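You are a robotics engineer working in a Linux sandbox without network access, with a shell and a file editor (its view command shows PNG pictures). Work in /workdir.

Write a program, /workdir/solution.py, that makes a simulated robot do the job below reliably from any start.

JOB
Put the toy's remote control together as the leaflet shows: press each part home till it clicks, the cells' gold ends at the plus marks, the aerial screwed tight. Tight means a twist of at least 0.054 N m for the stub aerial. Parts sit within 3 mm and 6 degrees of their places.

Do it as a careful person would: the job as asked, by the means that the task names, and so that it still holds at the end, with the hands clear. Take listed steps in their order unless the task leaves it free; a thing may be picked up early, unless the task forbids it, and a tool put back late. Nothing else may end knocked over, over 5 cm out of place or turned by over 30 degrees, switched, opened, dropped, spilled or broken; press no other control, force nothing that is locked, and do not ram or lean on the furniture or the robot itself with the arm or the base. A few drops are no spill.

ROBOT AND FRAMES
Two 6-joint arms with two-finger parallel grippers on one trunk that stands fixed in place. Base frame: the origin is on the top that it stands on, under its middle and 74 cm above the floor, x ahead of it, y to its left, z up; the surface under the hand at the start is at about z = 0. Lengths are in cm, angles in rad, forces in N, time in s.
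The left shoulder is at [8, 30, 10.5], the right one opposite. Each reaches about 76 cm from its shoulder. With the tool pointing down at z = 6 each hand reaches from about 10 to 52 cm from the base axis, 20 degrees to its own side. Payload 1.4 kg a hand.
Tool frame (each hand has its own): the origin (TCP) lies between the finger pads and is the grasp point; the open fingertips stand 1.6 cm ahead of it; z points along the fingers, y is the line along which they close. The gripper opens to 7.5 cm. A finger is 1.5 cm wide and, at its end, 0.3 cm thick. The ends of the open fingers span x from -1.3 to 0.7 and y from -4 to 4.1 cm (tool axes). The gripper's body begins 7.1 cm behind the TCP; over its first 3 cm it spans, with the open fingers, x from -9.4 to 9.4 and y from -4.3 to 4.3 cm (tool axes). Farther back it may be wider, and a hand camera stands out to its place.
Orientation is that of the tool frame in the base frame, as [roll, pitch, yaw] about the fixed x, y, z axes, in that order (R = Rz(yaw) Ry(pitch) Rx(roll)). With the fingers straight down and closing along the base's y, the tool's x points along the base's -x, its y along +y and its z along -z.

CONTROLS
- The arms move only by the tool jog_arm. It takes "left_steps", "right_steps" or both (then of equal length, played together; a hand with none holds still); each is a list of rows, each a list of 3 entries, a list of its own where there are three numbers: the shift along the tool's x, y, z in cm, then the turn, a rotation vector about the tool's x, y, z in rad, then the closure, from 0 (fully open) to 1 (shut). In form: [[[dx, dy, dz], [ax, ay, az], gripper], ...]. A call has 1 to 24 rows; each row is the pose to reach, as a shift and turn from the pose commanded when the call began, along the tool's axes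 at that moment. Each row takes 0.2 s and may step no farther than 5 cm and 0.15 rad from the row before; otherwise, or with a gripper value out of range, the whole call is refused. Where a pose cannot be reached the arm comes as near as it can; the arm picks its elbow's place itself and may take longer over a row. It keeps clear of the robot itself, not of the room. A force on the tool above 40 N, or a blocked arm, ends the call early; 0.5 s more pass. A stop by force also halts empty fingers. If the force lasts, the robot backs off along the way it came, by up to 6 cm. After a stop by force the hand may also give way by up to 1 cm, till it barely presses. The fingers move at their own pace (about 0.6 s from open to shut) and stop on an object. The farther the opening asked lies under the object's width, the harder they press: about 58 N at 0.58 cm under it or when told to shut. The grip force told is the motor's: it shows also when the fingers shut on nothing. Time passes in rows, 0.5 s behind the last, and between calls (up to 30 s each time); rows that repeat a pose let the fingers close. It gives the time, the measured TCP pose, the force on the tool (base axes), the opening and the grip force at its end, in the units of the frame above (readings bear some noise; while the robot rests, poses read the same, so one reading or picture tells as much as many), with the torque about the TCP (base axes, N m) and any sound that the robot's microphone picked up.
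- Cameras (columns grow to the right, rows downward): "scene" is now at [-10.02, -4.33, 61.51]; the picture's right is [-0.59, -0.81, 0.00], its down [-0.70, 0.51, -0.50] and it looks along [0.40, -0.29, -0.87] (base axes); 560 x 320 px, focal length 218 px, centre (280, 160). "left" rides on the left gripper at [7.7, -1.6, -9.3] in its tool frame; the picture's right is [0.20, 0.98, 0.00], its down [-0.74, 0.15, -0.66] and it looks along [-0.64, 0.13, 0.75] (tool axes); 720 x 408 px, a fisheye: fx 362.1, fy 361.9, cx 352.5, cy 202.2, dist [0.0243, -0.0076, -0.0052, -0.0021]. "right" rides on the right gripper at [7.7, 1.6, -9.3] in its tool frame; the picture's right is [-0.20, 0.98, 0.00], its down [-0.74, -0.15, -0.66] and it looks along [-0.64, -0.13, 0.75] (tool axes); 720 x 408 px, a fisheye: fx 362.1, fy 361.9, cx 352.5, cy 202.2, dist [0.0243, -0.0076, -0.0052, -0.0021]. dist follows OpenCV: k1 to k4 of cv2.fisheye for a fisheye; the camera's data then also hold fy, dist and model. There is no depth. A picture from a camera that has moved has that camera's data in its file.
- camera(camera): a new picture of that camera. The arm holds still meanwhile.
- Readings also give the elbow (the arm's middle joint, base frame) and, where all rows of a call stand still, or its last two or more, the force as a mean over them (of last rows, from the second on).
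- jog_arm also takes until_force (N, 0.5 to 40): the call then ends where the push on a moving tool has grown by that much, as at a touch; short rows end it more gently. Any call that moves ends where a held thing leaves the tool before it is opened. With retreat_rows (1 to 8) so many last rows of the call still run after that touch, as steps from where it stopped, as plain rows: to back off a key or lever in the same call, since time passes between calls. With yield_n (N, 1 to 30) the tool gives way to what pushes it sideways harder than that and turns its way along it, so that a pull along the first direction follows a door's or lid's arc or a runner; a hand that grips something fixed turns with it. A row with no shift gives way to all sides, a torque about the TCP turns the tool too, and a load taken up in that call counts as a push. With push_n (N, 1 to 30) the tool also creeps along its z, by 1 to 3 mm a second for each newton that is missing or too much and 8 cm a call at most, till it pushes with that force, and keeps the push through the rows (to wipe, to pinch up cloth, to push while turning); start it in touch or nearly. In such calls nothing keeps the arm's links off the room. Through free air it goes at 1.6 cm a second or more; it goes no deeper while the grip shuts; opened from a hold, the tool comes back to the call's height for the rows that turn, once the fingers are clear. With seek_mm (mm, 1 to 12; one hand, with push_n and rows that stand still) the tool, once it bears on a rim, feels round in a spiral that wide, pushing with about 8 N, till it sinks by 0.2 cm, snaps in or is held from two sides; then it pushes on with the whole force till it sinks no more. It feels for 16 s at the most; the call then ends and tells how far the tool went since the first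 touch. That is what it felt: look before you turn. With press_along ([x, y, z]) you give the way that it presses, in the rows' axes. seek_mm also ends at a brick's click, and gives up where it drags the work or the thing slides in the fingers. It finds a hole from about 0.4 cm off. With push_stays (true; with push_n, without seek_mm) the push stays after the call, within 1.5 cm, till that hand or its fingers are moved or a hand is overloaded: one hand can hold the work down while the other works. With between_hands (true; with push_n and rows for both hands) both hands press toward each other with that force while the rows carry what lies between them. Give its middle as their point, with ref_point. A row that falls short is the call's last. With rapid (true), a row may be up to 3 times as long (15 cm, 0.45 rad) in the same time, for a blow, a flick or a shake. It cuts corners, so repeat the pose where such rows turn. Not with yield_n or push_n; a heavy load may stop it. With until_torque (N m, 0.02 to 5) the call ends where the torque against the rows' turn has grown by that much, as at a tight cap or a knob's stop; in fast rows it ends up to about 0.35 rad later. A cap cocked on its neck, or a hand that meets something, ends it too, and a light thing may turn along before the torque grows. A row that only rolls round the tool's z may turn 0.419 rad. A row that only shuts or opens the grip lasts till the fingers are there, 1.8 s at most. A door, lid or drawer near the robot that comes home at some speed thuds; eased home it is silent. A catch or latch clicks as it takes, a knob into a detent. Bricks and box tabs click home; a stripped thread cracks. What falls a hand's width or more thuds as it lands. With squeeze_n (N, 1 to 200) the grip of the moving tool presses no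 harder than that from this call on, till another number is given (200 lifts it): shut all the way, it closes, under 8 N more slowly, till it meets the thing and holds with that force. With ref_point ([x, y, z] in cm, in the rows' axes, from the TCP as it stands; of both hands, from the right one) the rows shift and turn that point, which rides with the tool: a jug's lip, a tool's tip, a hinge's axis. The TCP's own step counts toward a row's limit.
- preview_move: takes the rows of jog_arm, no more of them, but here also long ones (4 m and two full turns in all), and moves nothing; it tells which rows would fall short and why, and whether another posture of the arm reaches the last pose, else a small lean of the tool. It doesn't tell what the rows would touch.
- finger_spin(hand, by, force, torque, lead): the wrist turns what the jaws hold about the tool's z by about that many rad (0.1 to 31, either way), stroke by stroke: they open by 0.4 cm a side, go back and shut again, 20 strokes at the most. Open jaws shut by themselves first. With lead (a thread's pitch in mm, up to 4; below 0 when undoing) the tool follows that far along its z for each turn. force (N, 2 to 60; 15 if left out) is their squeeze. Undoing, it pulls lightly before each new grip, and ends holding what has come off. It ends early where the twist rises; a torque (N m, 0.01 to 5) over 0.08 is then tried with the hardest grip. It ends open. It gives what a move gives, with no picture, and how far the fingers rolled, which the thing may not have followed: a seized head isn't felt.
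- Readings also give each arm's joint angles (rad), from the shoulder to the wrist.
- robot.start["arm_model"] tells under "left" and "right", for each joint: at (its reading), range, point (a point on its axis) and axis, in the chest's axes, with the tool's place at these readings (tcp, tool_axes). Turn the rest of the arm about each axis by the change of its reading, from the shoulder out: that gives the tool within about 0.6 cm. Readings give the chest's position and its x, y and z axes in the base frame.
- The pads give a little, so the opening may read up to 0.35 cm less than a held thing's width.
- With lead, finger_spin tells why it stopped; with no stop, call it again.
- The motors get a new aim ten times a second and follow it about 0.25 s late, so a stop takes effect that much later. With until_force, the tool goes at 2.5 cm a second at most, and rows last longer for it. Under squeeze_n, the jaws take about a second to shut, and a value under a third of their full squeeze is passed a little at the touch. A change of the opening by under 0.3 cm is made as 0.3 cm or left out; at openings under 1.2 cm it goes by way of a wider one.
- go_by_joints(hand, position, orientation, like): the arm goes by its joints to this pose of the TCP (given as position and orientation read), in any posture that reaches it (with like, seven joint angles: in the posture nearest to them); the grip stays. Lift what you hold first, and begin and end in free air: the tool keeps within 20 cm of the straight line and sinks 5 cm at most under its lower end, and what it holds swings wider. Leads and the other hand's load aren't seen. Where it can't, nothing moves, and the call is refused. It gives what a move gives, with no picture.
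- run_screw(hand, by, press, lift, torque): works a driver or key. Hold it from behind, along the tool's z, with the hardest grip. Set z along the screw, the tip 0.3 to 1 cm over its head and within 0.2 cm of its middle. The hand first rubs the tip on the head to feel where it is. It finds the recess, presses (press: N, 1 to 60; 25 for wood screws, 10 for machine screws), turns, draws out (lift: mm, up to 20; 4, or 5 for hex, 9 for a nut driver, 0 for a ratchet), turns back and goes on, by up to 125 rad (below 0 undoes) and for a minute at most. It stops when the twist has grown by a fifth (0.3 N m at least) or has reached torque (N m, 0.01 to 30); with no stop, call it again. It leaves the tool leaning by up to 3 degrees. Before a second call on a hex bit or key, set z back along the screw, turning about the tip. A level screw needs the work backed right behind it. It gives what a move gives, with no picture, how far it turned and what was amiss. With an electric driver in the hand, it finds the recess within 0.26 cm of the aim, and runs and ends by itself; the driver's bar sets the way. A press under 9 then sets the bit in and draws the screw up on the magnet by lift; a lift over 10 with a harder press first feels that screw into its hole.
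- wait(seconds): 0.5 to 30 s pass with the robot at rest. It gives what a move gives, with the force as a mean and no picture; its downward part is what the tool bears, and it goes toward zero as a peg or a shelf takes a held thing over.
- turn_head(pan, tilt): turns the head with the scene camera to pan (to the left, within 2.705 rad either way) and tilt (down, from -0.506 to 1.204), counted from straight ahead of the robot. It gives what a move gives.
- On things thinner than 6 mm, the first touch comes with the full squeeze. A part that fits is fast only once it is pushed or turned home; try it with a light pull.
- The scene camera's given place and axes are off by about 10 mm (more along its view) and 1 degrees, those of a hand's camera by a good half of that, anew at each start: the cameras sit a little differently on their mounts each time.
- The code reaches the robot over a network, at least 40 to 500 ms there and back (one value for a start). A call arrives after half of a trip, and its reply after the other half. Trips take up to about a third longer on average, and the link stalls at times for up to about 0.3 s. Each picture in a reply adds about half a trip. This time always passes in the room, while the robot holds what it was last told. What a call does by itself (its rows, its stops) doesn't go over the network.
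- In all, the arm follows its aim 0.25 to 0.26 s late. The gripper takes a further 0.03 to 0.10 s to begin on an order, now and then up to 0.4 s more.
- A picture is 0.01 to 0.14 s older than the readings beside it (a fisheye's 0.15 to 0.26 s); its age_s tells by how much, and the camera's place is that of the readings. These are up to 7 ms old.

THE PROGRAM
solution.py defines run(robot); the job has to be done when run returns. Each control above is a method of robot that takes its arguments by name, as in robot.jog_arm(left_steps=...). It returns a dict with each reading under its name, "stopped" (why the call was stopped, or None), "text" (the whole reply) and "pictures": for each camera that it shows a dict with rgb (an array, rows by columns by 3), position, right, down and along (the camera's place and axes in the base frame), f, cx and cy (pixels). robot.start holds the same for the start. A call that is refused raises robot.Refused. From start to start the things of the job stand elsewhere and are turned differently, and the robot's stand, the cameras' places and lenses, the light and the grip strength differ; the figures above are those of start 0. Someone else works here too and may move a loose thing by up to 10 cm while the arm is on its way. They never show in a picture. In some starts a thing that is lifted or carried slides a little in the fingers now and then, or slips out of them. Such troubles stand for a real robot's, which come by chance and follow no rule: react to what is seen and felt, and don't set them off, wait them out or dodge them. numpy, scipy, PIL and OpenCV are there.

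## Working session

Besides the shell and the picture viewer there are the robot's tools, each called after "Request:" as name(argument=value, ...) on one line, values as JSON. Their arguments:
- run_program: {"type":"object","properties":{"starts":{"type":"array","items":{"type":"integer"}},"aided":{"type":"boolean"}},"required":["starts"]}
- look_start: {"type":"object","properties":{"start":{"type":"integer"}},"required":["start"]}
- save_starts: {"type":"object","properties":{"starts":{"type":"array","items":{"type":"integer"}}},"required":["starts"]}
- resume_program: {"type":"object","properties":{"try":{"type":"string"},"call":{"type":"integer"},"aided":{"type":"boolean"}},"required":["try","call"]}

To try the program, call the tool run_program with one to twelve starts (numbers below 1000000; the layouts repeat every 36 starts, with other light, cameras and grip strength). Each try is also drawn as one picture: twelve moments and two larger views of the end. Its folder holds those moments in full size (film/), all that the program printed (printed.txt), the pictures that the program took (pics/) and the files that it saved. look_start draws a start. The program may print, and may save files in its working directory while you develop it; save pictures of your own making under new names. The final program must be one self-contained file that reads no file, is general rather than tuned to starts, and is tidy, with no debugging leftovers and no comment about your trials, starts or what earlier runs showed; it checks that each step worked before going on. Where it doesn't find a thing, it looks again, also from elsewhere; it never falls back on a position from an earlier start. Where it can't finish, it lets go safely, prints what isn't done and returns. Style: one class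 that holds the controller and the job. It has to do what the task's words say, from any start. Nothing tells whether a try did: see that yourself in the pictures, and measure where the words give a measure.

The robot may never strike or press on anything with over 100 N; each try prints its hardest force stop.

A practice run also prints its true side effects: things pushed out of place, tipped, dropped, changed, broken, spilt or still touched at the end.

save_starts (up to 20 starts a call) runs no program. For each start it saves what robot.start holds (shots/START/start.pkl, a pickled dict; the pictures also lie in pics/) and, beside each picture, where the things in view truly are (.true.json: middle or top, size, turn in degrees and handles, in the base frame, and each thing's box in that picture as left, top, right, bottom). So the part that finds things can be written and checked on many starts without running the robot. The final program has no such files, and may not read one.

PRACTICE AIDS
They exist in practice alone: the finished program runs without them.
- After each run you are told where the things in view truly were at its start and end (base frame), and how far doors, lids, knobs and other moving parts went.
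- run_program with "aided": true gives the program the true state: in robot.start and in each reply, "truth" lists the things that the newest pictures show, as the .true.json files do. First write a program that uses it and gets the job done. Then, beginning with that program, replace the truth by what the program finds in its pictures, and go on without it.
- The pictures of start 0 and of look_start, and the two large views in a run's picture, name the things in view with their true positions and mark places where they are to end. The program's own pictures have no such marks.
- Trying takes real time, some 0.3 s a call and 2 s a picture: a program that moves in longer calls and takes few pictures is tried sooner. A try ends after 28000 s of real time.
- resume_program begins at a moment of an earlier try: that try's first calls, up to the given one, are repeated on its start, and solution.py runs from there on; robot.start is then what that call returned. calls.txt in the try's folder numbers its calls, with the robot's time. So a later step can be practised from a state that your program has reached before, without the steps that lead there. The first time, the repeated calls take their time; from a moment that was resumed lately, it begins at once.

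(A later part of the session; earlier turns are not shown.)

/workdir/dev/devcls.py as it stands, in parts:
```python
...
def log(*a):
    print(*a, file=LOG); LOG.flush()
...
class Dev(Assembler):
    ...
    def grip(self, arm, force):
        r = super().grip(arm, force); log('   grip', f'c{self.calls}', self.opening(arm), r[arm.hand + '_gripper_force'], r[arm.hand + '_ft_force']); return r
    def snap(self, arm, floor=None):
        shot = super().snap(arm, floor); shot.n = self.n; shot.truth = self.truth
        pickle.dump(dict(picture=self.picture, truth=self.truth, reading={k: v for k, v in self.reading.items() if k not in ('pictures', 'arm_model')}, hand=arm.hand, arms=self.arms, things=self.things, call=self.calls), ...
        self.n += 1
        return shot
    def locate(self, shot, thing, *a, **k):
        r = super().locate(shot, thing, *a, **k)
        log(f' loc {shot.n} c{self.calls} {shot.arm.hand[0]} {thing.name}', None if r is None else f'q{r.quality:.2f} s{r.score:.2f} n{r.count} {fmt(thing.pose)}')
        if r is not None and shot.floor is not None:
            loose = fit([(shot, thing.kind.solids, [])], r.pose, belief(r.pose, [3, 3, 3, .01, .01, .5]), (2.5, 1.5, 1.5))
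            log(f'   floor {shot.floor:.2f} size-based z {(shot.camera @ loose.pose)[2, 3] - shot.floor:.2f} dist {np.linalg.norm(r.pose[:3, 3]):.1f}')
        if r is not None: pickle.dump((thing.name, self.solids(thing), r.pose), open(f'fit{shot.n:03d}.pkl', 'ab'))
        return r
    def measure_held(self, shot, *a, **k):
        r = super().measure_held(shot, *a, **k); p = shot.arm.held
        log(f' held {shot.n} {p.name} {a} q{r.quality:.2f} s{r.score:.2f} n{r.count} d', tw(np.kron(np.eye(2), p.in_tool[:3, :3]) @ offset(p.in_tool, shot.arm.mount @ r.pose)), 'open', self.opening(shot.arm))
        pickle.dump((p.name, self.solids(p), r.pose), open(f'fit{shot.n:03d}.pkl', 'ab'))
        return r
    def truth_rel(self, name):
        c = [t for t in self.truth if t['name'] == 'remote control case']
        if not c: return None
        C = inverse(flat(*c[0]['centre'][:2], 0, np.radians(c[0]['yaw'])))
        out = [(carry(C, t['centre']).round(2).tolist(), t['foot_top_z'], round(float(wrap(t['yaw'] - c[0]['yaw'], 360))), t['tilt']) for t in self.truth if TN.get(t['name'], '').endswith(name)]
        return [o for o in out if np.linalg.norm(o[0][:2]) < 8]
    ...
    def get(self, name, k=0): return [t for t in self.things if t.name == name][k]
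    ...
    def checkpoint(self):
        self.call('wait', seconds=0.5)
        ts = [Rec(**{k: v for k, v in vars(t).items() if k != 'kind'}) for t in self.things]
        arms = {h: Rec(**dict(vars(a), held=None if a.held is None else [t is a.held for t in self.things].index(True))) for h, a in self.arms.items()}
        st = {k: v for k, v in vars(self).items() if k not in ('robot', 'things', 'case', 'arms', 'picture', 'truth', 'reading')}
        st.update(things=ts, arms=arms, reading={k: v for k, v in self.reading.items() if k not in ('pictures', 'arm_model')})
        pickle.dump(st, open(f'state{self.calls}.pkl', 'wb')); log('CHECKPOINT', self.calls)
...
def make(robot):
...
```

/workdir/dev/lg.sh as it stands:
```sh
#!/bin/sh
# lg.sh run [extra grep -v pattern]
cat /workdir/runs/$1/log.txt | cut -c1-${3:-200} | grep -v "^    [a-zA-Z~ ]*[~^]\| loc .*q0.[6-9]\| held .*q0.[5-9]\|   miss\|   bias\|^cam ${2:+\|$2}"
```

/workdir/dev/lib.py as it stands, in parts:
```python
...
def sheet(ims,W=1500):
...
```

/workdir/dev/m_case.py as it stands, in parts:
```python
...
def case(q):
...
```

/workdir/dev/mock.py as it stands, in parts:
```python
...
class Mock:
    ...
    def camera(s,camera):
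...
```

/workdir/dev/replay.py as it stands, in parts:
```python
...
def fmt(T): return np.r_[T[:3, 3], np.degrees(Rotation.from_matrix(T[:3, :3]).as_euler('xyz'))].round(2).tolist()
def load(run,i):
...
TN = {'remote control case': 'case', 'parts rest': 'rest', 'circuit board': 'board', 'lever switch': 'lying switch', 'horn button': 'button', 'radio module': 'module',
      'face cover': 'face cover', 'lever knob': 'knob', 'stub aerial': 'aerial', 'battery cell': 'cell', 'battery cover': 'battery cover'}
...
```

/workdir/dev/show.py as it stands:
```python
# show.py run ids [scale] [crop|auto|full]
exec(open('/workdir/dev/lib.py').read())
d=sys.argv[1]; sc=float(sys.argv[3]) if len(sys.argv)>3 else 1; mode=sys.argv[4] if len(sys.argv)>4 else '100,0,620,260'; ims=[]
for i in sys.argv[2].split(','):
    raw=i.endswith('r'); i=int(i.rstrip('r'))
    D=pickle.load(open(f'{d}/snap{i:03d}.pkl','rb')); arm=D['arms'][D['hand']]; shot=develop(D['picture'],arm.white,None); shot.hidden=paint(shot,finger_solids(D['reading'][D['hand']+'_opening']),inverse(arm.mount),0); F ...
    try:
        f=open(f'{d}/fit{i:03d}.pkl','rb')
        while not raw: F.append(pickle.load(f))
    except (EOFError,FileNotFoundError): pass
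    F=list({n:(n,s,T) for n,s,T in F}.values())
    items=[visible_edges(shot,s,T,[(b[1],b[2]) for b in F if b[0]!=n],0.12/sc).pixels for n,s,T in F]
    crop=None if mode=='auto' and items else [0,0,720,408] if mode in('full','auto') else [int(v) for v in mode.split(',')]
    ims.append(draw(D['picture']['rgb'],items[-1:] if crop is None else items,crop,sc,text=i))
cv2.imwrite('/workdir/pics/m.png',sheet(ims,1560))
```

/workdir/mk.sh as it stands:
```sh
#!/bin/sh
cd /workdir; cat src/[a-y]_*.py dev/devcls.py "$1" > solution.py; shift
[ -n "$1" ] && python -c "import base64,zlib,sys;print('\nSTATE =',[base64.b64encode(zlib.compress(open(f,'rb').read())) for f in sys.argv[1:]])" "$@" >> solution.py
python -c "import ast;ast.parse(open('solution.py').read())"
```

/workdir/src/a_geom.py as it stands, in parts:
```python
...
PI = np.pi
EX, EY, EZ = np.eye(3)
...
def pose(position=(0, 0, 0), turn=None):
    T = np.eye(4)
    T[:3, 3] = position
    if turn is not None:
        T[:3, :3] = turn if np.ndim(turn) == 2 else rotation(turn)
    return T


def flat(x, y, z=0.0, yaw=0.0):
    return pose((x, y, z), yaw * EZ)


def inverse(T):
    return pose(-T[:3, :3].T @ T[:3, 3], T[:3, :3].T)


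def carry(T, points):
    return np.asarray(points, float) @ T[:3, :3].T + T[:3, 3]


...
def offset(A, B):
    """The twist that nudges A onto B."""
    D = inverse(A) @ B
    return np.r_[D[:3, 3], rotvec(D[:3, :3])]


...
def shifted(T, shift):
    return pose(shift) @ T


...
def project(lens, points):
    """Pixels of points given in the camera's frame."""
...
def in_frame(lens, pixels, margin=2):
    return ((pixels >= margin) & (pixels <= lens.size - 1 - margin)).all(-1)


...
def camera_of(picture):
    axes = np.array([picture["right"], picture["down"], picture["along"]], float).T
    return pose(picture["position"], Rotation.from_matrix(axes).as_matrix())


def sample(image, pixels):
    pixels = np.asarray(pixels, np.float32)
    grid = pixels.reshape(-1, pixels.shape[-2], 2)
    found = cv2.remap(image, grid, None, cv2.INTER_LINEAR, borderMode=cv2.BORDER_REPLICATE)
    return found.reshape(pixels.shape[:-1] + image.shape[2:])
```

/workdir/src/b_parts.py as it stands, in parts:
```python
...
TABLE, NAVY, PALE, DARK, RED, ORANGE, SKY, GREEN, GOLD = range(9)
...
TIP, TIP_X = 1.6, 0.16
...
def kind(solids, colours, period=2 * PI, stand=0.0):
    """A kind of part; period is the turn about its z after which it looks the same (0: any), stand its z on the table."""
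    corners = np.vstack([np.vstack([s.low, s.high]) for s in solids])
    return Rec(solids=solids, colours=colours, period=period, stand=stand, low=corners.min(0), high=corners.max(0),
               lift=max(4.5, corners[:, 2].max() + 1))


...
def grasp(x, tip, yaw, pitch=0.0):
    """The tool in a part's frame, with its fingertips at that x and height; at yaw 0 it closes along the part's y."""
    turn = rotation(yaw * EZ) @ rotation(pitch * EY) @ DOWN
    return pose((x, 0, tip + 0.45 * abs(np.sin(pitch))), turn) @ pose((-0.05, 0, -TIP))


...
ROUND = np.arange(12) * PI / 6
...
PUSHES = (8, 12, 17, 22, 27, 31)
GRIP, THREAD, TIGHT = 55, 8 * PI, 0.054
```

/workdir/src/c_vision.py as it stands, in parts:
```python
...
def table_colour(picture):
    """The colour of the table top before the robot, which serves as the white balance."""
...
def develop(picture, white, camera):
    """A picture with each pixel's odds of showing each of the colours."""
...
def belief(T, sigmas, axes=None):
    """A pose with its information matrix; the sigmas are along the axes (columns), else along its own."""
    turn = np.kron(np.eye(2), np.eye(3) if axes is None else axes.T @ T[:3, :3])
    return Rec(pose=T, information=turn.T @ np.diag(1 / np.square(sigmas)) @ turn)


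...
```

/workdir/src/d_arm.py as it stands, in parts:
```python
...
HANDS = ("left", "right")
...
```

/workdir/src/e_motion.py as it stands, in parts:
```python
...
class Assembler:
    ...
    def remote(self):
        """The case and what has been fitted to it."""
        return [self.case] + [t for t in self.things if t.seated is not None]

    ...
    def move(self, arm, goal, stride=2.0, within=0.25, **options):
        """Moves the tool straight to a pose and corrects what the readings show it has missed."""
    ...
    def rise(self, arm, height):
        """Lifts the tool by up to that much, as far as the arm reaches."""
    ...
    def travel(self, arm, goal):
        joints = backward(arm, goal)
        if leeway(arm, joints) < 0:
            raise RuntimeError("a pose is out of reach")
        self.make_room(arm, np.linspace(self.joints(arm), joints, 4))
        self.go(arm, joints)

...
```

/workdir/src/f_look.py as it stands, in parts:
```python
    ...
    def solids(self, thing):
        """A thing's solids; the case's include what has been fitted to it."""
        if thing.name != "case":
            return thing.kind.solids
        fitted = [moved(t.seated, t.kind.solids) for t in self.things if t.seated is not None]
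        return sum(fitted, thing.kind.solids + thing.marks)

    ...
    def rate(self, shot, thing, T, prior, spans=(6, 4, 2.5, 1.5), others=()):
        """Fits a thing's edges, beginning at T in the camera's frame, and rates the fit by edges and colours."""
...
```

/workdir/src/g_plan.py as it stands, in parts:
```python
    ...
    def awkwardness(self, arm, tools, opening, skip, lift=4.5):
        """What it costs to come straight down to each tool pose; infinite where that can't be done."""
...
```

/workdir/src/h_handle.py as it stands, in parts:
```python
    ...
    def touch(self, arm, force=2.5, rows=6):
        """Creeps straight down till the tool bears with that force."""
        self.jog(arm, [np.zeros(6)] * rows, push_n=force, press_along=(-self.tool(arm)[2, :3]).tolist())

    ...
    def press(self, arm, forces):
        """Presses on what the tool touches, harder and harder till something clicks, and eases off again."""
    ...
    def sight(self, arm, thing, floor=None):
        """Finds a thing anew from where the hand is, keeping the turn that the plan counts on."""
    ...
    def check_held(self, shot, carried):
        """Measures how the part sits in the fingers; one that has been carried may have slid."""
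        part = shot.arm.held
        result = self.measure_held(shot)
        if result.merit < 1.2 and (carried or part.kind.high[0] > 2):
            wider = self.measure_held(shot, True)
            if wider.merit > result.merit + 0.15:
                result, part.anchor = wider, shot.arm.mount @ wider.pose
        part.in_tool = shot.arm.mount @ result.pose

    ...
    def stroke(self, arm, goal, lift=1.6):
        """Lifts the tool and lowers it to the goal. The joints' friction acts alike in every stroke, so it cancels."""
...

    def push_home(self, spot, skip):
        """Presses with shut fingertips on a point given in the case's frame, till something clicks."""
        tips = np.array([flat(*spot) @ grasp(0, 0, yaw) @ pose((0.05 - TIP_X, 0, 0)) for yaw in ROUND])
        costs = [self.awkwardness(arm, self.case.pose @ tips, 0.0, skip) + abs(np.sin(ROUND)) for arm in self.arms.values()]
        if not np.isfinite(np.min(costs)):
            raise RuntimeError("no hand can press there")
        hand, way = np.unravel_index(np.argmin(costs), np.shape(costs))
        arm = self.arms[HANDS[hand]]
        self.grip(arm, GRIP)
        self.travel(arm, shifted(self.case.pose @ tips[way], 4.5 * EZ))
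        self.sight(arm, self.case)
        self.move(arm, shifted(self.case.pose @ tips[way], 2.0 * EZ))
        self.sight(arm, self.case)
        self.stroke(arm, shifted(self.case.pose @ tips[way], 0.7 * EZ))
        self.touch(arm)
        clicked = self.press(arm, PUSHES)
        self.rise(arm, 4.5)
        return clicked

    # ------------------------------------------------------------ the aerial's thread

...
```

```bash
cd /workdir && dev/lg.sh 037_start61
```

```text
truth [([2.84, -1.87, 1.9], [1.2, 2.7], -1, 1)]
   grip c780 0.0 42.0 [-0.2, 0.0, 0.1]
   touch c787 2.7 -1.78 2.4 -179.13 -0.05 30.36 F 0.3 0.5 1.5 o 0.0
   press c788 2.49 -1.79 1.86 -179.0 0.23 30.3 F -1.1 -0.9 6.3 o 0.0
   press c789 2.57 -1.8 1.75 -179.21 0.42 30.36 F 0.4 0.8 10.1 o 0.0
   !! 790 None ['heard: snap']
   press c790 2.6 -1.94 1.48 -179.5 0.49 30.47 F 0.2 -0.7 15.4 o 0.0
   press c791 2.67 -1.88 1.84 -179.53 -0.08 30.13 F -2.4 -3.1 -1.4 o 0.0
push True
truth [([2.84, -1.87, 1.3], [0.5, 2.2], -1, 14)]
CHECKPOINT 794
   plan ('cell', 'left', (1.5985033707238032), (0.0))
   touch c805 -19.74 4.88 0.51 179.84 -0.72 94.07 F 1.2 -0.4 2.8 o 2.96
   floor 1.26 size-based z -0.21 dist 11.3
   grip c810 1.29 54.7 [1.5, 0.3, -0.4]
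   hold [-0.02, 0.0, 0.02] [-0.3, -0.1, -0.4]
plan left [0.05, 0.0, 1.4, 180.0, 0.0, 180.0] 1.5985033707238032 2.98
CHECKPOINT 812
   touch c820 -2.65 -1.92 1.57 0.27 -0.47 -0.13 F -0.3 -0.4 3.9 o 1.29
   TAP c821 -2.75 -1.92 1.69 0.08 0.36 0.77 F -0.3 -0.4 3.9 o 1.29
      truth [([2.84, -1.87, 1.3], [0.5, 2.2], -1, 13), ([-2.75, -1.88, 1.9], [1.1, 2.7], 0, 8)] case [34.08, 10.97, 0.07, 0.01, 0.62, -42.61]
CHECKPOINT 822
truth [([2.83, -2.01, 1.3], [0.5, 2.2], -1, 13), ([-2.76, -2.03, 1.9], [1.0, 2.7], 0, 10)]
   grip c828 0.0 42.7 [-0.7, 0.6, 0.0]
   touch c835 -2.49 -2.02 2.43 179.97 0.22 149.95 F 0.7 -0.9 4.6 o 0.0
   !! 836 None ['heard: snap']
   press c836 -2.49 -2.07 1.86 -179.86 0.21 150.0 F -0.5 -0.2 6.9 o 0.0
   press c837 -2.53 -1.99 1.97 -179.92 0.04 150.06 F -0.7 -0.1 0.4 o 0.0
push True
 loc 162 c839 l case q0.58 s0.54 n961 [34.13, 11.09, 0.23, -0.01, 0.77, -43.25]
truth [([2.83, -2.01, 1.4], [0.5, 2.2], -1, 13), ([-2.75, -1.88, 1.4], [0.5, 2.2], 0, 11)]
CHECKPOINT 840
   plan ('battery cover', 'left', (1.2000000000000002), (0.0))
   touch c854 16.05 -13.47 0.34 -178.78 23.99 -130.86 F -0.5 0.0 3.5 o 4.0
   floor 0.06 size-based z -0.02 dist 14.7
   grip c861 2.26 55.2 [0.1, 0.5, -0.2]
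   hold [0.11, 0.0, 0.0] [-0.1, -0.0, -0.1]
plan left [3.58, -0.0, 2.42, 180.0, 22.92, -0.0] 1.2000000000000002 3.95
CHECKPOINT 863
CHECKPOINT 871
   touch c873 0.1 -1.94 2.1 0.22 0.28 -179.83 F -0.4 0.0 4.0 o 2.26
   TAP c874 0.14 -1.93 2.13 0.36 0.13 -179.91 F -0.4 0.0 4.0 o 2.26
      truth [([0.29, -1.92, 2.9], [2.2, 3.7], 179, 1)] case [34.21, 11.04, 0.2, -0.0, 0.32, -42.71]
CHECKPOINT 875
truth [([0.35, -1.99, 2.4], [1.8, 3.0], 179, 0)]
CHECKPOINT 880
   grip c882 0.0 41.9 [0.1, -0.8, -0.8]
   touch c888 -0.08 -1.77 3.01 -179.91 0.25 -59.89 F -0.6 0.5 3.9 o 0.0
   press c889 -0.15 -1.7 2.89 -179.9 0.36 -59.66 F 0.4 -0.2 9.6 o 0.0
   press c890 -0.16 -1.72 2.85 179.8 0.26 -59.67 F -0.8 -0.1 14.0 o 0.0
   press c891 -0.2 -1.75 2.77 179.58 0.38 -59.79 F -0.5 -0.7 20.0 o 0.0
   press c892 -0.41 -1.77 2.59 179.18 0.51 -59.68 F -0.8 0.2 23.0 o 0.0
   press c893 -0.57 -1.81 2.21 178.48 0.7 -59.81 F 0.0 0.5 26.1 o 0.0
   press c894 -0.6 -1.83 2.17 178.71 0.69 -59.81 F 0.3 -0.2 30.2 o 0.0
   press c895 -0.1 -1.82 2.98 -179.93 -0.16 -59.88 F 0.4 1.2 3.7 o 0.0
push False
 loc 174 c898 l case q0.54 s0.73 n614 [34.19, 10.93, 0.04, -1.48, 0.44, -43.05]
truth [([0.29, -1.92, 2.4], [1.8, 3.0], -180, 0)]
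CHECKPOINT 899
```

```bash
cd /workdir && grep -A22 "plan left \[3.58" runs/037_start61/log.txt | cut -c1-170; python dev/show.py runs/037_start61 167,170,171,173 1.5 100,0,620,330
```

```text
plan left [3.58, -0.0, 2.42, 180.0, 22.92, -0.0] 1.2000000000000002 3.95
CHECKPOINT 863
 loc 167 c865 l case q0.74 s0.51 n486 [34.32, 11.06, 0.3, 0.26, 0.56, -42.79]
 held 167 battery cover () q0.62 s0.67 n149 d [0.06, 0.06, -0.09] [-1.1, 0.6, 0.3] open 2.26
   miss [0.32, 0.01, 4.26] [-1.2, -1.4, 0.1]
 loc 168 c868 l case q0.69 s0.53 n494 [34.29, 11.09, 0.26, -0.13, 0.69, -42.55]
 held 168 battery cover () q0.62 s0.67 n152 d [0.01, 0.01, 0.03] [0.4, 0.4, -0.3] open 2.26
   miss [0.0, 0.01, 0.03] [-0.0, 0.1, -0.3]
 loc 169 c870 l case q0.71 s0.65 n462 [34.25, 11.06, 0.23, 0.08, 0.38, -42.78]
 held 169 battery cover () q0.71 s0.69 n170 d [-0.08, -0.01, -0.02] [-0.1, -0.4, 0.2] open 2.26
   miss [-0.06, 0.01, 0.08] [0.2, -0.2, 0.2]
CHECKPOINT 871
   touch c873 0.1 -1.94 2.1 0.22 0.28 -179.83 F -0.4 0.0 4.0 o 2.26
 loc 170 c874 l case q0.63 s0.70 n401 [34.21, 11.04, 0.2, -0.0, 0.32, -42.71]
 held 170 battery cover () q0.76 s0.67 n178 d [-0.05, -0.01, 0.01] [0.2, 0.1, -0.0] open 2.26
   miss [-0.14, 0.01, 0.93] [0.4, 0.1, 0.1]
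   TAP c874 0.14 -1.93 2.13 0.36 0.13 -179.91 F -0.4 0.0 4.0 o 2.26
      truth [([0.29, -1.92, 2.9], [2.2, 3.7], 179, 1)] case [34.21, 11.04, 0.2, -0.0, 0.32, -42.71]
CHECKPOINT 875
 loc 171 c879 l case q0.75 s0.73 n606 [34.06, 11.04, 0.39, -0.54, 0.73, -42.83]
truth [([0.35, -1.99, 2.4], [1.8, 3.0], 179, 0)]
CHECKPOINT 880
   grip c882 0.0 41.9 [0.1, -0.8, -0.8]
```

View /workdir/pics/m.png

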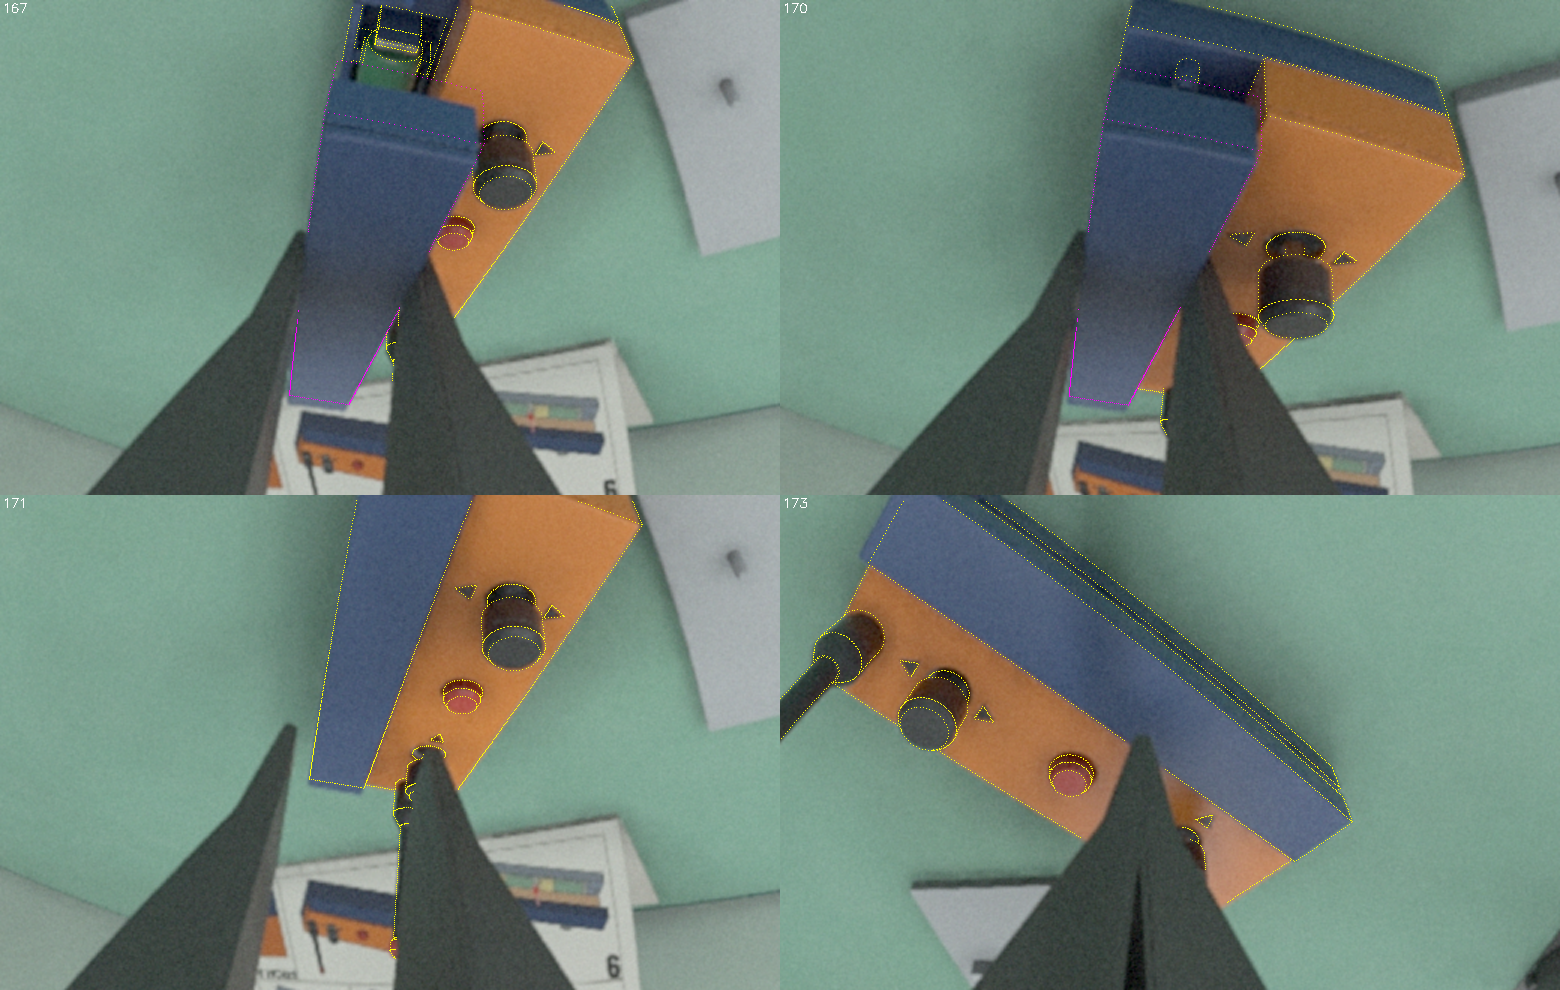

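```bash
cd /workdir && python dev/show.py runs/037_start61 168,168r,166,166r 3.5 280,0,500,150; cat dev/refit.py
```

```text
exec(open('/workdir/dev/replay.py').read())
from scipy.spatial import cKDTree
def old_shot(f):
    D=pickle.load(open(f,'rb')); h,p=list(D['r']['pictures'].items())[0]; s=int(f.split('start')[1].split('/')[0]); st=pickle.load(open(f'/workdir/shots/{s}/start.pkl','rb'))
    arm=Rec(hand=h); Assembler.calibrate_camera(Rec(reading=st,opening=lambda a:7.5),arm,st['pictures'][h])
    shot=develop(p,arm.white,tool_of(D['prev'],h)@arm.mount); shot.hidden=paint(shot,finger_solids(7.5),inverse(arm.mount)); shot.hidden[345:]=True; shot.truth=D['r']['truth']
    return shot
def refit(build,par,views,free=None,sig=0.1,spans=(4,3,2.5,2,1.5,1.5)):
    "views: Rec(shot,T,prior,others); build(par)->solids"
    free=free or list(par); par=dict(par); p0=dict(par)
    for span in spans:
        S=build(par); SS=[build(dict(par,**{k:par[k]+0.02})) for k in free]
        n=len(free); H=np.eye(n)/sig**2; g=np.array([(par[k]-p0[k])/sig**2 for k in free]); back=[]; Q=[]
        for v in views:
            sp=np.linalg.norm(v.T[:3,3])*2/v.shot.lens.focal[0]; e=visible_edges(v.shot,S,v.T,v.others,sp); sh,sure=match(v.shot,e,span)
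            m,J=edge_equations(v.shot.lens,v.T,e,e.pixels+sh[:,None]*e.normals); w=sure/(1+(m/(span/3))**2); w*=min(1,100/w.sum())/0.16; Q.append(((abs(m)<1)&(sure>.25)).mean())
            def near(s):
                P,D=edge_points(s,inverse(v.T)[:3,3],0.01); i=cKDTree(np.c_[P,.1*abs(D)]).query(np.c_[e.points,.1*abs(D0)])[1]; return (project(v.shot.lens,carry(v.T,P[i]))*e.normals).sum(1)
            P,D=edge_points(S,inverse(v.T)[:3,3],0.01); D0=D[cKDTree(P).query(e.points)[1]]
            b=near(S); K=np.stack([(near(s)-b)/0.02 for s in SS],1)
            A=J.T@(J*w[:,None])+v.prior.information; B=J.T@(K*w[:,None]); a=J.T@(w*m)+v.prior.information@offset(v.prior.pose,v.T)
            H+=K.T@(K*w[:,None])-B.T@np.linalg.solve(A,B); g+=K.T@(w*m)-B.T@np.linalg.solve(A,a); back.append((A,B,a))
        d=-np.linalg.solve(H,g)
        for k,x in zip(free,d): par[k]+=x
        for v,(A,B,a) in zip(views,back): v.T=nudge(v.T,-np.linalg.solve(A,a+B@d))
    print({k:(round(par[k],3),round(s,3)) for k,s in zip(free,np.sqrt(np.diag(np.linalg.inv(H))))},np.round(Q,2))
    return par
def show_views(S,views,sc=3):
    cv2.imwrite('/workdir/pics/m.png',sheet([draw(((v.shot.image**2)*110).clip(0,255).astype(np.uint8),[visible_edges(v.shot,S,v.T,v.others,0.12/sc).pixels],None,sc) for v in views],1560))
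```

View /workdir/pics/m.png

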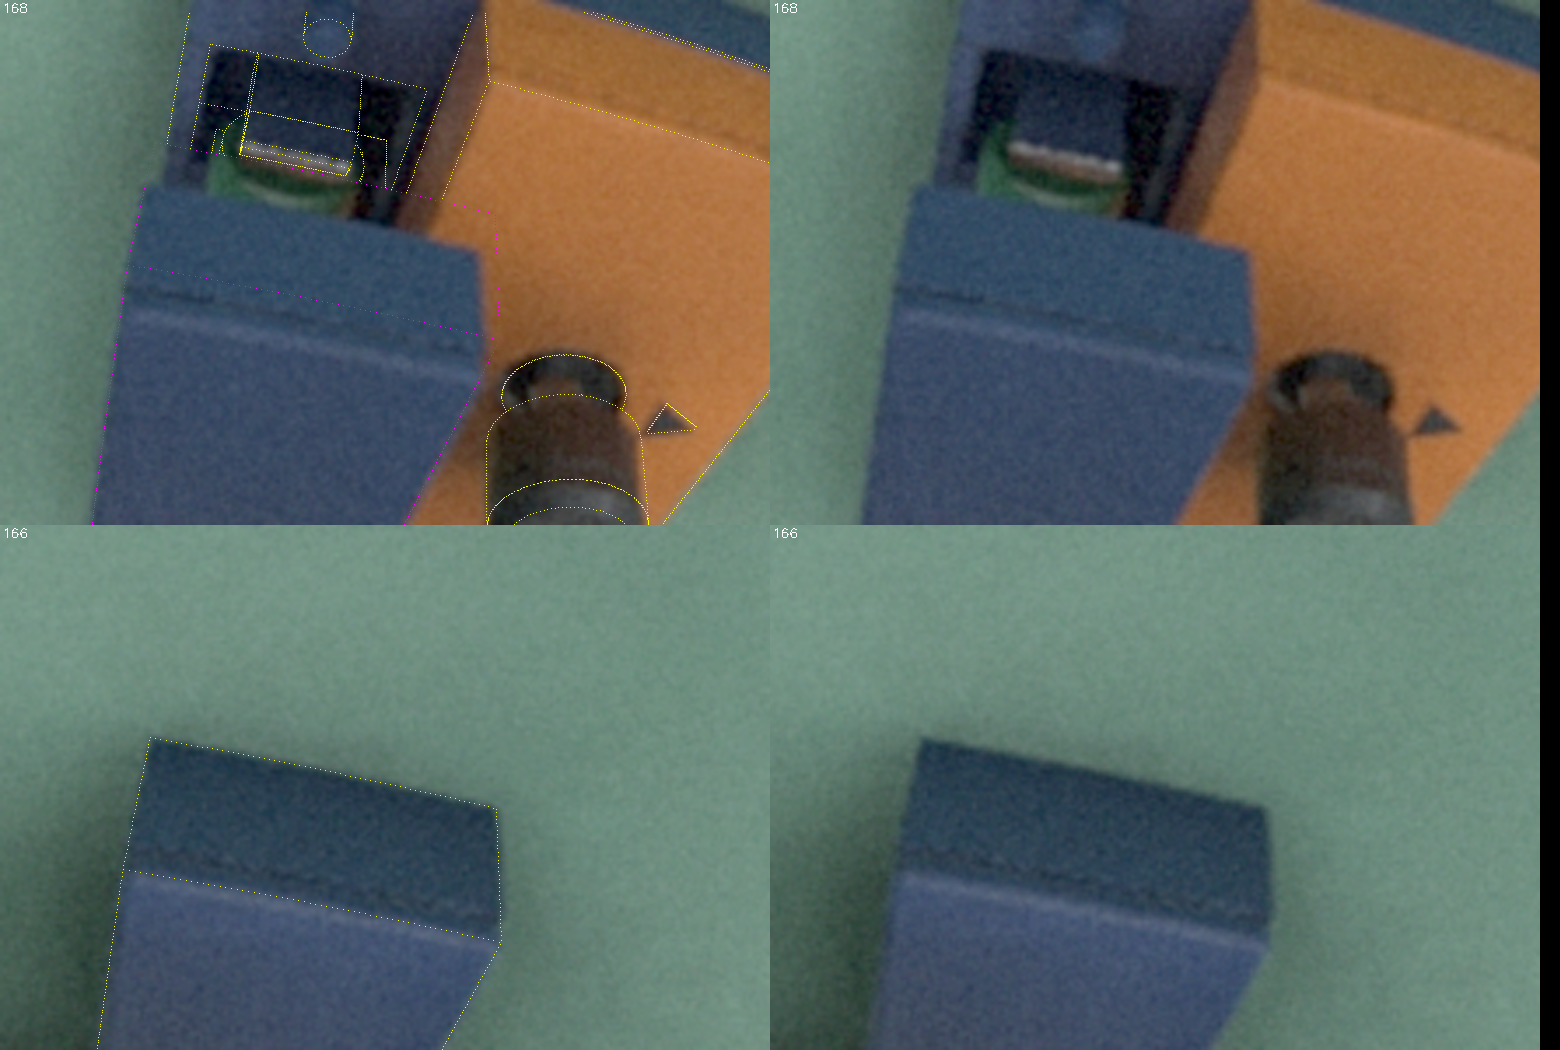

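```bash
cd /workdir && cat > /tmp/t.py <<'E'
exec(open('/workdir/dev/replay.py').read())
def tw(o): return f'{o[:3].round(2).tolist()} {np.degrees(o[3:]).round(1).tolist()}'
for run,ids in (('037_start61',(167,168,169,170,156,157,158)),('036_start61',(143,144,145,146))):
  for i in ids:
    a,shot=load(run,i); p=shot.arm.held
    if p is None: continue
    r0=a.locate(shot,a.case)
    for loose in (False,True):
        r=a.measure_held(shot,loose); rel=inverse(a.case.pose)@shot.camera@r.pose
        print(i,p.name,loose,f'q{r.quality:.2f} s{r.score:.2f}',tw(np.kron(np.eye(2), p.anchor[:3, :3])@offset(p.anchor,shot.arm.mount@r.pose)),fmt(rel))
    c=[t for t in a.D['truth'] if 'case' in t['name']][0]; C=inverse(flat(*c['centre'][:2],0,np.radians(c['yaw'])))
    print('   truth',[(carry(C,t['centre']).round(2),t['foot_top_z']) for t in a.D['truth'] if TN.get(t['name'])==p.name and t['centre'][2]>1.6])
E
python /tmp/t.py
```

```text
167 battery cover False q0.62 s0.67 [0.06, 0.06, -0.09] [-1.1, 0.6, 0.3] [-0.32, -1.93, 5.46, -1.17, -1.36, -179.87]
167 battery cover True q0.85 s0.78 [-0.3, -0.0, -0.1] [0.0, -0.0, 0.2] [0.02, -1.99, 5.6, -0.05, -0.69, 179.79]
   truth [(array([-0.  , -2.05,  6.2 ]), [5.4, 7.0])]
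168 battery cover False q0.62 s0.67 [0.07, 0.07, -0.07] [-0.7, 1.0, 0.0] [-0.0, -1.93, 4.23, -0.0, 0.1, 179.71]
168 battery cover True q0.87 s0.79 [-0.29, -0.01, -0.1] [0.4, -0.0, 0.0] [0.32, -2.01, 4.41, 1.04, 1.17, 179.25]
   truth [(array([ 0.29, -1.92,  5.1 ]), [4.4, 5.8])]
169 battery cover False q0.71 s0.69 [-0.01, 0.05, -0.08] [-0.8, 0.7, 0.2] [0.06, -1.93, 3.18, 0.21, -0.23, -179.83]
169 battery cover True q0.83 s0.74 [-0.3, -0.01, -0.12] [0.5, -0.1, 0.0] [0.32, -1.99, 3.33, 1.47, 0.58, 179.82]
   truth [(array([ 0.21, -1.99,  4.  ]), [3.3, 4.7])]
170 battery cover False q0.76 s0.67 [-0.05, 0.05, -0.07] [-0.6, 0.8, 0.2] [0.14, -1.93, 2.13, 0.36, 0.13, -179.91]
170 battery cover True q0.81 s0.72 [-0.3, -0.02, -0.12] [0.7, -0.1, -0.0] [0.34, -1.99, 2.28, 1.64, 0.96, 179.77]
   truth [(array([ 0.29, -1.92,  2.9 ]), [2.2, 3.7])]
156 cell False q0.68 s0.70 [-0.07, 0.02, 0.05] [-0.1, -1.3, 1.1] [-2.67, -1.91, 4.13, 0.57, -2.13, -0.09]
156 cell True q0.71 s0.68 [-0.16, 0.05, 0.16] [-0.3, -3.3, 0.8] [-2.59, -1.86, 4.03, 0.86, -4.15, -0.07]
   truth [(array([-2.75, -1.88,  4.4 ]), [3.5, 5.3])]
157 cell False q0.61 s0.73 [-0.06, 0.01, 0.03] [-0.1, -2.5, 0.6] [-2.89, -1.96, 2.88, 0.44, -0.88, 0.37]
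157 cell True q0.76 s0.73 [-0.07, 0.03, 0.06] [-0.8, -2.5, -0.2] [-2.88, -1.93, 2.85, 1.12, -0.93, 1.12]
   truth [(array([-2.97, -1.95,  3.1 ]), [2.3, 3.9])]
158 cell False q0.57 s0.62 [-0.01, 0.01, -0.02] [-0.0, -1.8, -0.3] [-2.75, -1.92, 1.69, 0.08, 0.36, 0.77]
158 cell True q0.56 s0.60 [0.07, -0.01, -0.11] [-0.1, -0.9, -0.5] [-2.83, -1.95, 1.78, 0.19, 1.21, 1.12]
   truth [(array([-2.75, -1.88,  1.9 ]), [1.1, 2.7])]
143 cell False q0.66 s0.46 [0.08, -0.02, 0.04] [-0.0, 2.3, 0.2] [2.06, -2.21, 6.46, 0.49, -2.23, -1.99]
143 cell True q0.61 s0.49 [-0.02, 0.06, 0.21] [0.2, 0.5, -3.3] [1.95, -2.26, 6.27, 0.69, -1.07, 1.74]
   truth [(array([ 2.23, -2.16,  6.6 ]), [5.8, 7.4])]
144 cell False q0.68 s0.39 [0.12, -0.0, 0.02] [-0.0, 0.8, -0.1] [2.72, -1.92, 3.86, -0.24, 1.06, 1.0]
144 cell True q0.54 s0.43 [0.01, 0.06, 0.16] [0.0, 0.6, -3.3] [2.61, -1.97, 3.71, -0.11, 0.81, 4.22]
   truth [(array([ 2.87, -1.82,  4.  ]), [3.2, 4.8])]
145 cell False q0.60 s0.35 [0.12, 0.0, 0.0] [0.0, 0.7, -0.5] [2.81, -1.83, 3.11, 0.51, 0.82, 0.61]
145 cell True q0.46 s0.35 [0.07, 0.0, 0.01] [0.0, -1.5, -1.0] [2.75, -1.83, 3.11, 0.54, 2.91, 1.37]
   truth [(array([ 2.94, -1.75,  3.3 ]), [2.5, 4.1])]
146 cell False q0.61 s0.31 [0.11, 0.01, -0.01] [-0.0, 0.8, -0.8] [2.65, -1.85, 1.77, 0.25, 0.14, -0.23]
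146 cell True q0.46 s0.35 [-0.35, -0.02, 0.36] [0.1, -9.8, -1.1] [2.19, -1.76, 1.42, 0.61, 10.5, 1.71]
   truth [(array([ 2.84, -1.87,  1.9 ]), [1.2, 2.7])]
```

```bash
cd /workdir && python - <<'E'
import re
p='src/h_handle.py'; s=open(p).read()
a=s.index('    def push_home'); b=s.index("    # ------------------------------------------------------------ the aerial's thread")
s=s[:a]+'''    # ------------------------------------------------------------ working with shut fingertips

    def hover(self, tools, extra, skip):
        """Brings shut fingers over the handiest of some tool poses in the case's frame; gives the arm and that pose."""
        costs = [self.awkwardness(arm, self.case.pose @ tools, 0.0, skip) + extra for arm in self.arms.values()]
        if not np.isfinite(np.min(costs)):
            raise RuntimeError("no hand gets there")
        hand, way = np.unravel_index(np.argmin(costs), np.shape(costs))
        arm = self.arms[HANDS[hand]]
        self.grip(arm, GRIP)
        self.travel(arm, shifted(self.case.pose @ tools[way], 5 * EZ))
        self.sight(arm, self.case)
        self.move(arm, shifted(self.case.pose @ tools[way], 2.0 * EZ))
        self.sight(arm, self.case)
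        return arm, tools[way]

    def push_home(self, spot, skip):
        """Presses on a point given in the case's frame, till something clicks."""
        tools = np.array([flat(*spot) @ grasp(0, 0, yaw) @ pose((0.05 - TIP_X, 0, 0)) for yaw in ROUND])
        arm, tool = self.hover(tools, abs(np.sin(ROUND)), skip)
        self.stroke(arm, shifted(self.case.pose @ tool, 0.7 * EZ))
        self.touch(arm)
        clicked = self.press(arm, PUSHES)
        self.rise(arm, 4.5)
        return clicked

    def shove(self, wall):
        """Pushes what sticks out over a wall of the case flush with it; the wall's x points outward."""
        turns = np.array([0, 0.25, -0.25, 0.5, -0.5])
        arm, tool = self.hover(np.array([wall @ flat(1.8, 0, 0, turn) @ grasp(0, 0.45, 0) for turn in turns]), 2 * abs(turns), [])
        self.move(arm, self.case.pose @ tool)
        self.sight(arm, self.case)
        start = self.case.pose @ tool
        self.move(arm, shifted(start, -1.4 * (self.case.pose @ wall)[:3, 0]), 0.15)
        self.move(arm, start, within=0.6)
        self.rise(arm, 5)

'''+s[b:]
s=s.replace('''        if result.merit < 1.2 and (carried or part.kind.high[0] > 2):
            wider = self.measure_held(shot, True)
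            if wider.merit > result.merit + 0.15:''','''        if part.kind.high[0] > 2 and (carried or result.merit < 1.2) or carried and result.merit < 1.2:
            wider = self.measure_held(shot, True)
            if wider.merit > result.merit + 0.15:''')
open(p,'w').write(s)
E
cat > dev/x10.py <<'E'

def lie(d, arm, th):
    shot = d.snap(arm); keep = th.seated; th.seated = None; th.holder = 'x'; d.locate(shot, d.case); th.holder = None
    V = inverse(shot.camera) @ d.case.pose
    for z in (1.2, 1.5, 1.8):
        T = V @ flat(0, -1.92, z)
        r = d.rate(shot, th, T, belief(T, [0.3, 0.15, 0.03, 0.01, 0.003, 0.02]), (12, 8, 5, 3, 2, 1.5), [(d.solids(d.case), V)])
        log('  lie', z, round(r.quality, 2), round(r.score, 2), fmt(inverse(V) @ r.pose))
    th.seated = keep; log('truth', d.truth_rel('battery cover'), fmt(d.case.pose))
def run(robot):
    d, fresh = make(robot)
    try:
        th = d.get('battery cover'); lie(d, d.arms['left'], th)
        d.shove(flat(7.5, -1.92)); lie(d, min(d.arms.values(), key=lambda a: np.linalg.norm(d.tool(a)[:3, 3] - d.case.pose[:3, 3])), th); d.checkpoint()
        d.shove(flat(0, -3.1, 0, -PI / 2)); lie(d, min(d.arms.values(), key=lambda a: np.linalg.norm(d.tool(a)[:3, 3] - d.case.pose[:3, 3])), th); d.checkpoint()
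        log('push', d.push_home((0, -1.92, 2.8), [t for t in d.remote() if t.name not in ('aerial', 'knob')])); lie(d, min(d.arms.values(), key=lambda a: np.linalg.norm(d.tool(a)[:3, 3] - d.case.pose[:3, 3])), th); d.checkpoint()
    except Exception: log(traceback.format_exc())
E
./mk.sh dev/x10.py runs/037_start61/state880.pkl
```

```text
(no output)
```

Request:
resume_program(try="037_start61", call=880, aided=true)

```text
start 61: the program ran to its end; ended at 1358 s after 11 calls; force stops 0; side effects: none; picture: runs/038_start61/film.png
truly, at the start (base frame, cm): remote control case middle [32.3, 6.2, 1.7], turned -4.0 degrees; horn button middle [37.1, -27.5, 0.9], turned -15.0 degrees; battery cell middle [16.2, 31.4, 0.7], turned -97.0 degrees; battery cell middle [23.2, 28.0, 0.7], turned -129.0 degrees; circuit board middle [39.9, 28.1, 2.0], turned -86.0 degrees; lever switch middle [26.0, -36.6, 1.0], turned 26.0 degrees; lever switch middle [45.4, -3.3, 1.0], turned -114.0 degrees; radio module middle [16.6, -20.1, 0.5], turned 58.0 degrees; face cover middle [17.8, -0.4, 0.7], turned -85.0 degrees; lever knob middle [28.5, -1.9, 0.6], turned -68.0 degrees; lever knob middle [37.9, -17.6, 0.6], turned 11.0 degrees; stub aerial middle [34.2, 21.0, 4.2], turned -86.0 degrees; battery cover middle [39.4, -9.2, 0.6], turned -175.0 degrees; parts rest middle [36.8, 26.9, 0.8], turned -86.0 degrees; remote control leaflet middle [60.9, -6.9, 13.3], turned -89.0 degrees
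truly, at the end (base frame, cm): remote control case middle [34.0, 11.0, 1.7], turned -43.0 degrees; horn button middle [34.8, 11.8, 2.2], turned 30.0 degrees; lever switch middle [37.8, 9.0, 2.7], turned -133.0 degrees; face cover middle [34.9, 11.8, 1.9], turned -44.0 degrees; lever knob middle [37.8, 9.0, 3.9], turned -21.0 degrees; lever knob middle [31.8, 14.6, 3.9], turned 112.0 degrees; stub aerial middle [39.8, 7.1, 6.3], turned -61.0 degrees; battery cover middle [32.9, 9.3, 2.4], turned 136.0 degrees; remote control leaflet middle [60.9, -6.9, 13.3], turned -89.0 degrees; parts rest middle [36.8, 26.9, 0.8], turned -86.0 degrees
```

```bash
cd /workdir && dev/lg.sh 038_start61
```

```text
 loc 172 c881 l case None
  lie 1.2 0.9 0.85 [0.84, -1.85, 1.41, 0.96, -0.27, -0.28]
  lie 1.5 0.94 0.9 [0.52, -1.89, 1.6, 0.57, 0.02, -0.12]
  lie 1.8 0.98 0.91 [0.22, -1.92, 1.75, -0.18, 0.02, -0.07]
truth [([0.35, -1.99, 2.4], [1.8, 3.0], 179, 0)] [34.06, 11.04, 0.39, -0.54, 0.73, -42.83]
   grip c883 0.0 42.7 [-0.4, 0.1, -0.3]
 loc 174 c888 l case q0.47 s0.61 n387 [33.88, 11.07, 0.05, -0.96, 0.21, -42.79]
 loc 175 c891 l case None
Traceback (most recent call last):
  File "solution.py", line 1637, in run
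    d.shove(flat(7.5, -1.92)); lie(d, min(d.arms.values(), key=lambda a: np.linalg.norm(d.tool(a)[:3, 3] - d.case.pose[:3, 3])), th); d.checkpoint()
  File "solution.py", line 1452, in shove
    self.sight(arm, self.case)
  File "solution.py", line 1298, in sight
    raise RuntimeError(f"the {thing.name} is not where it was")
RuntimeError: the case is not where it was
```

```bash
cd /workdir && cat > /tmp/t.py <<'E'
exec(open('/workdir/dev/replay.py').read())
ims=[]
for s in (0,1,9,13,28,5,17,22,33,8,14,30):
    st=pickle.load(open(f'shots/{s}/start.pkl','rb')); p=st['pictures']['scene']
    shot=develop(p,table_colour(p),camera_of(p))
    X,Y=np.meshgrid(np.arange(110,-50,-.5),np.arange(95,-100,-.5),indexing='ij'); P=np.dstack([X,Y,0*X])
    c=carry(inverse(shot.camera),P); px=project(shot.lens,c); ok=in_frame(shot.lens,px,0)&(c[...,2]>1)
    im=(255*(sample(p['rgb'],px)[...,::-1]/255.)**.7).astype(np.uint8)*ok[...,None]
    t=(sample(shot.odds[TABLE],px)>.5)&ok
    e=cv2.morphologyEx(t.astype(np.uint8),cv2.MORPH_GRADIENT,np.ones((2,2),np.uint8))>0; im=im.astype(np.uint8); im[e]=(0,0,255)
    cv2.putText(im,f"{s} {np.round(st['head pan, tilt'],2)}",(2,12),0,.45,(255,255,255)); ims.append(im)
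cv2.imwrite('pics/m.png',sheet(ims,1560))
E
python /tmp/t.py
```

```text
(no output)
```

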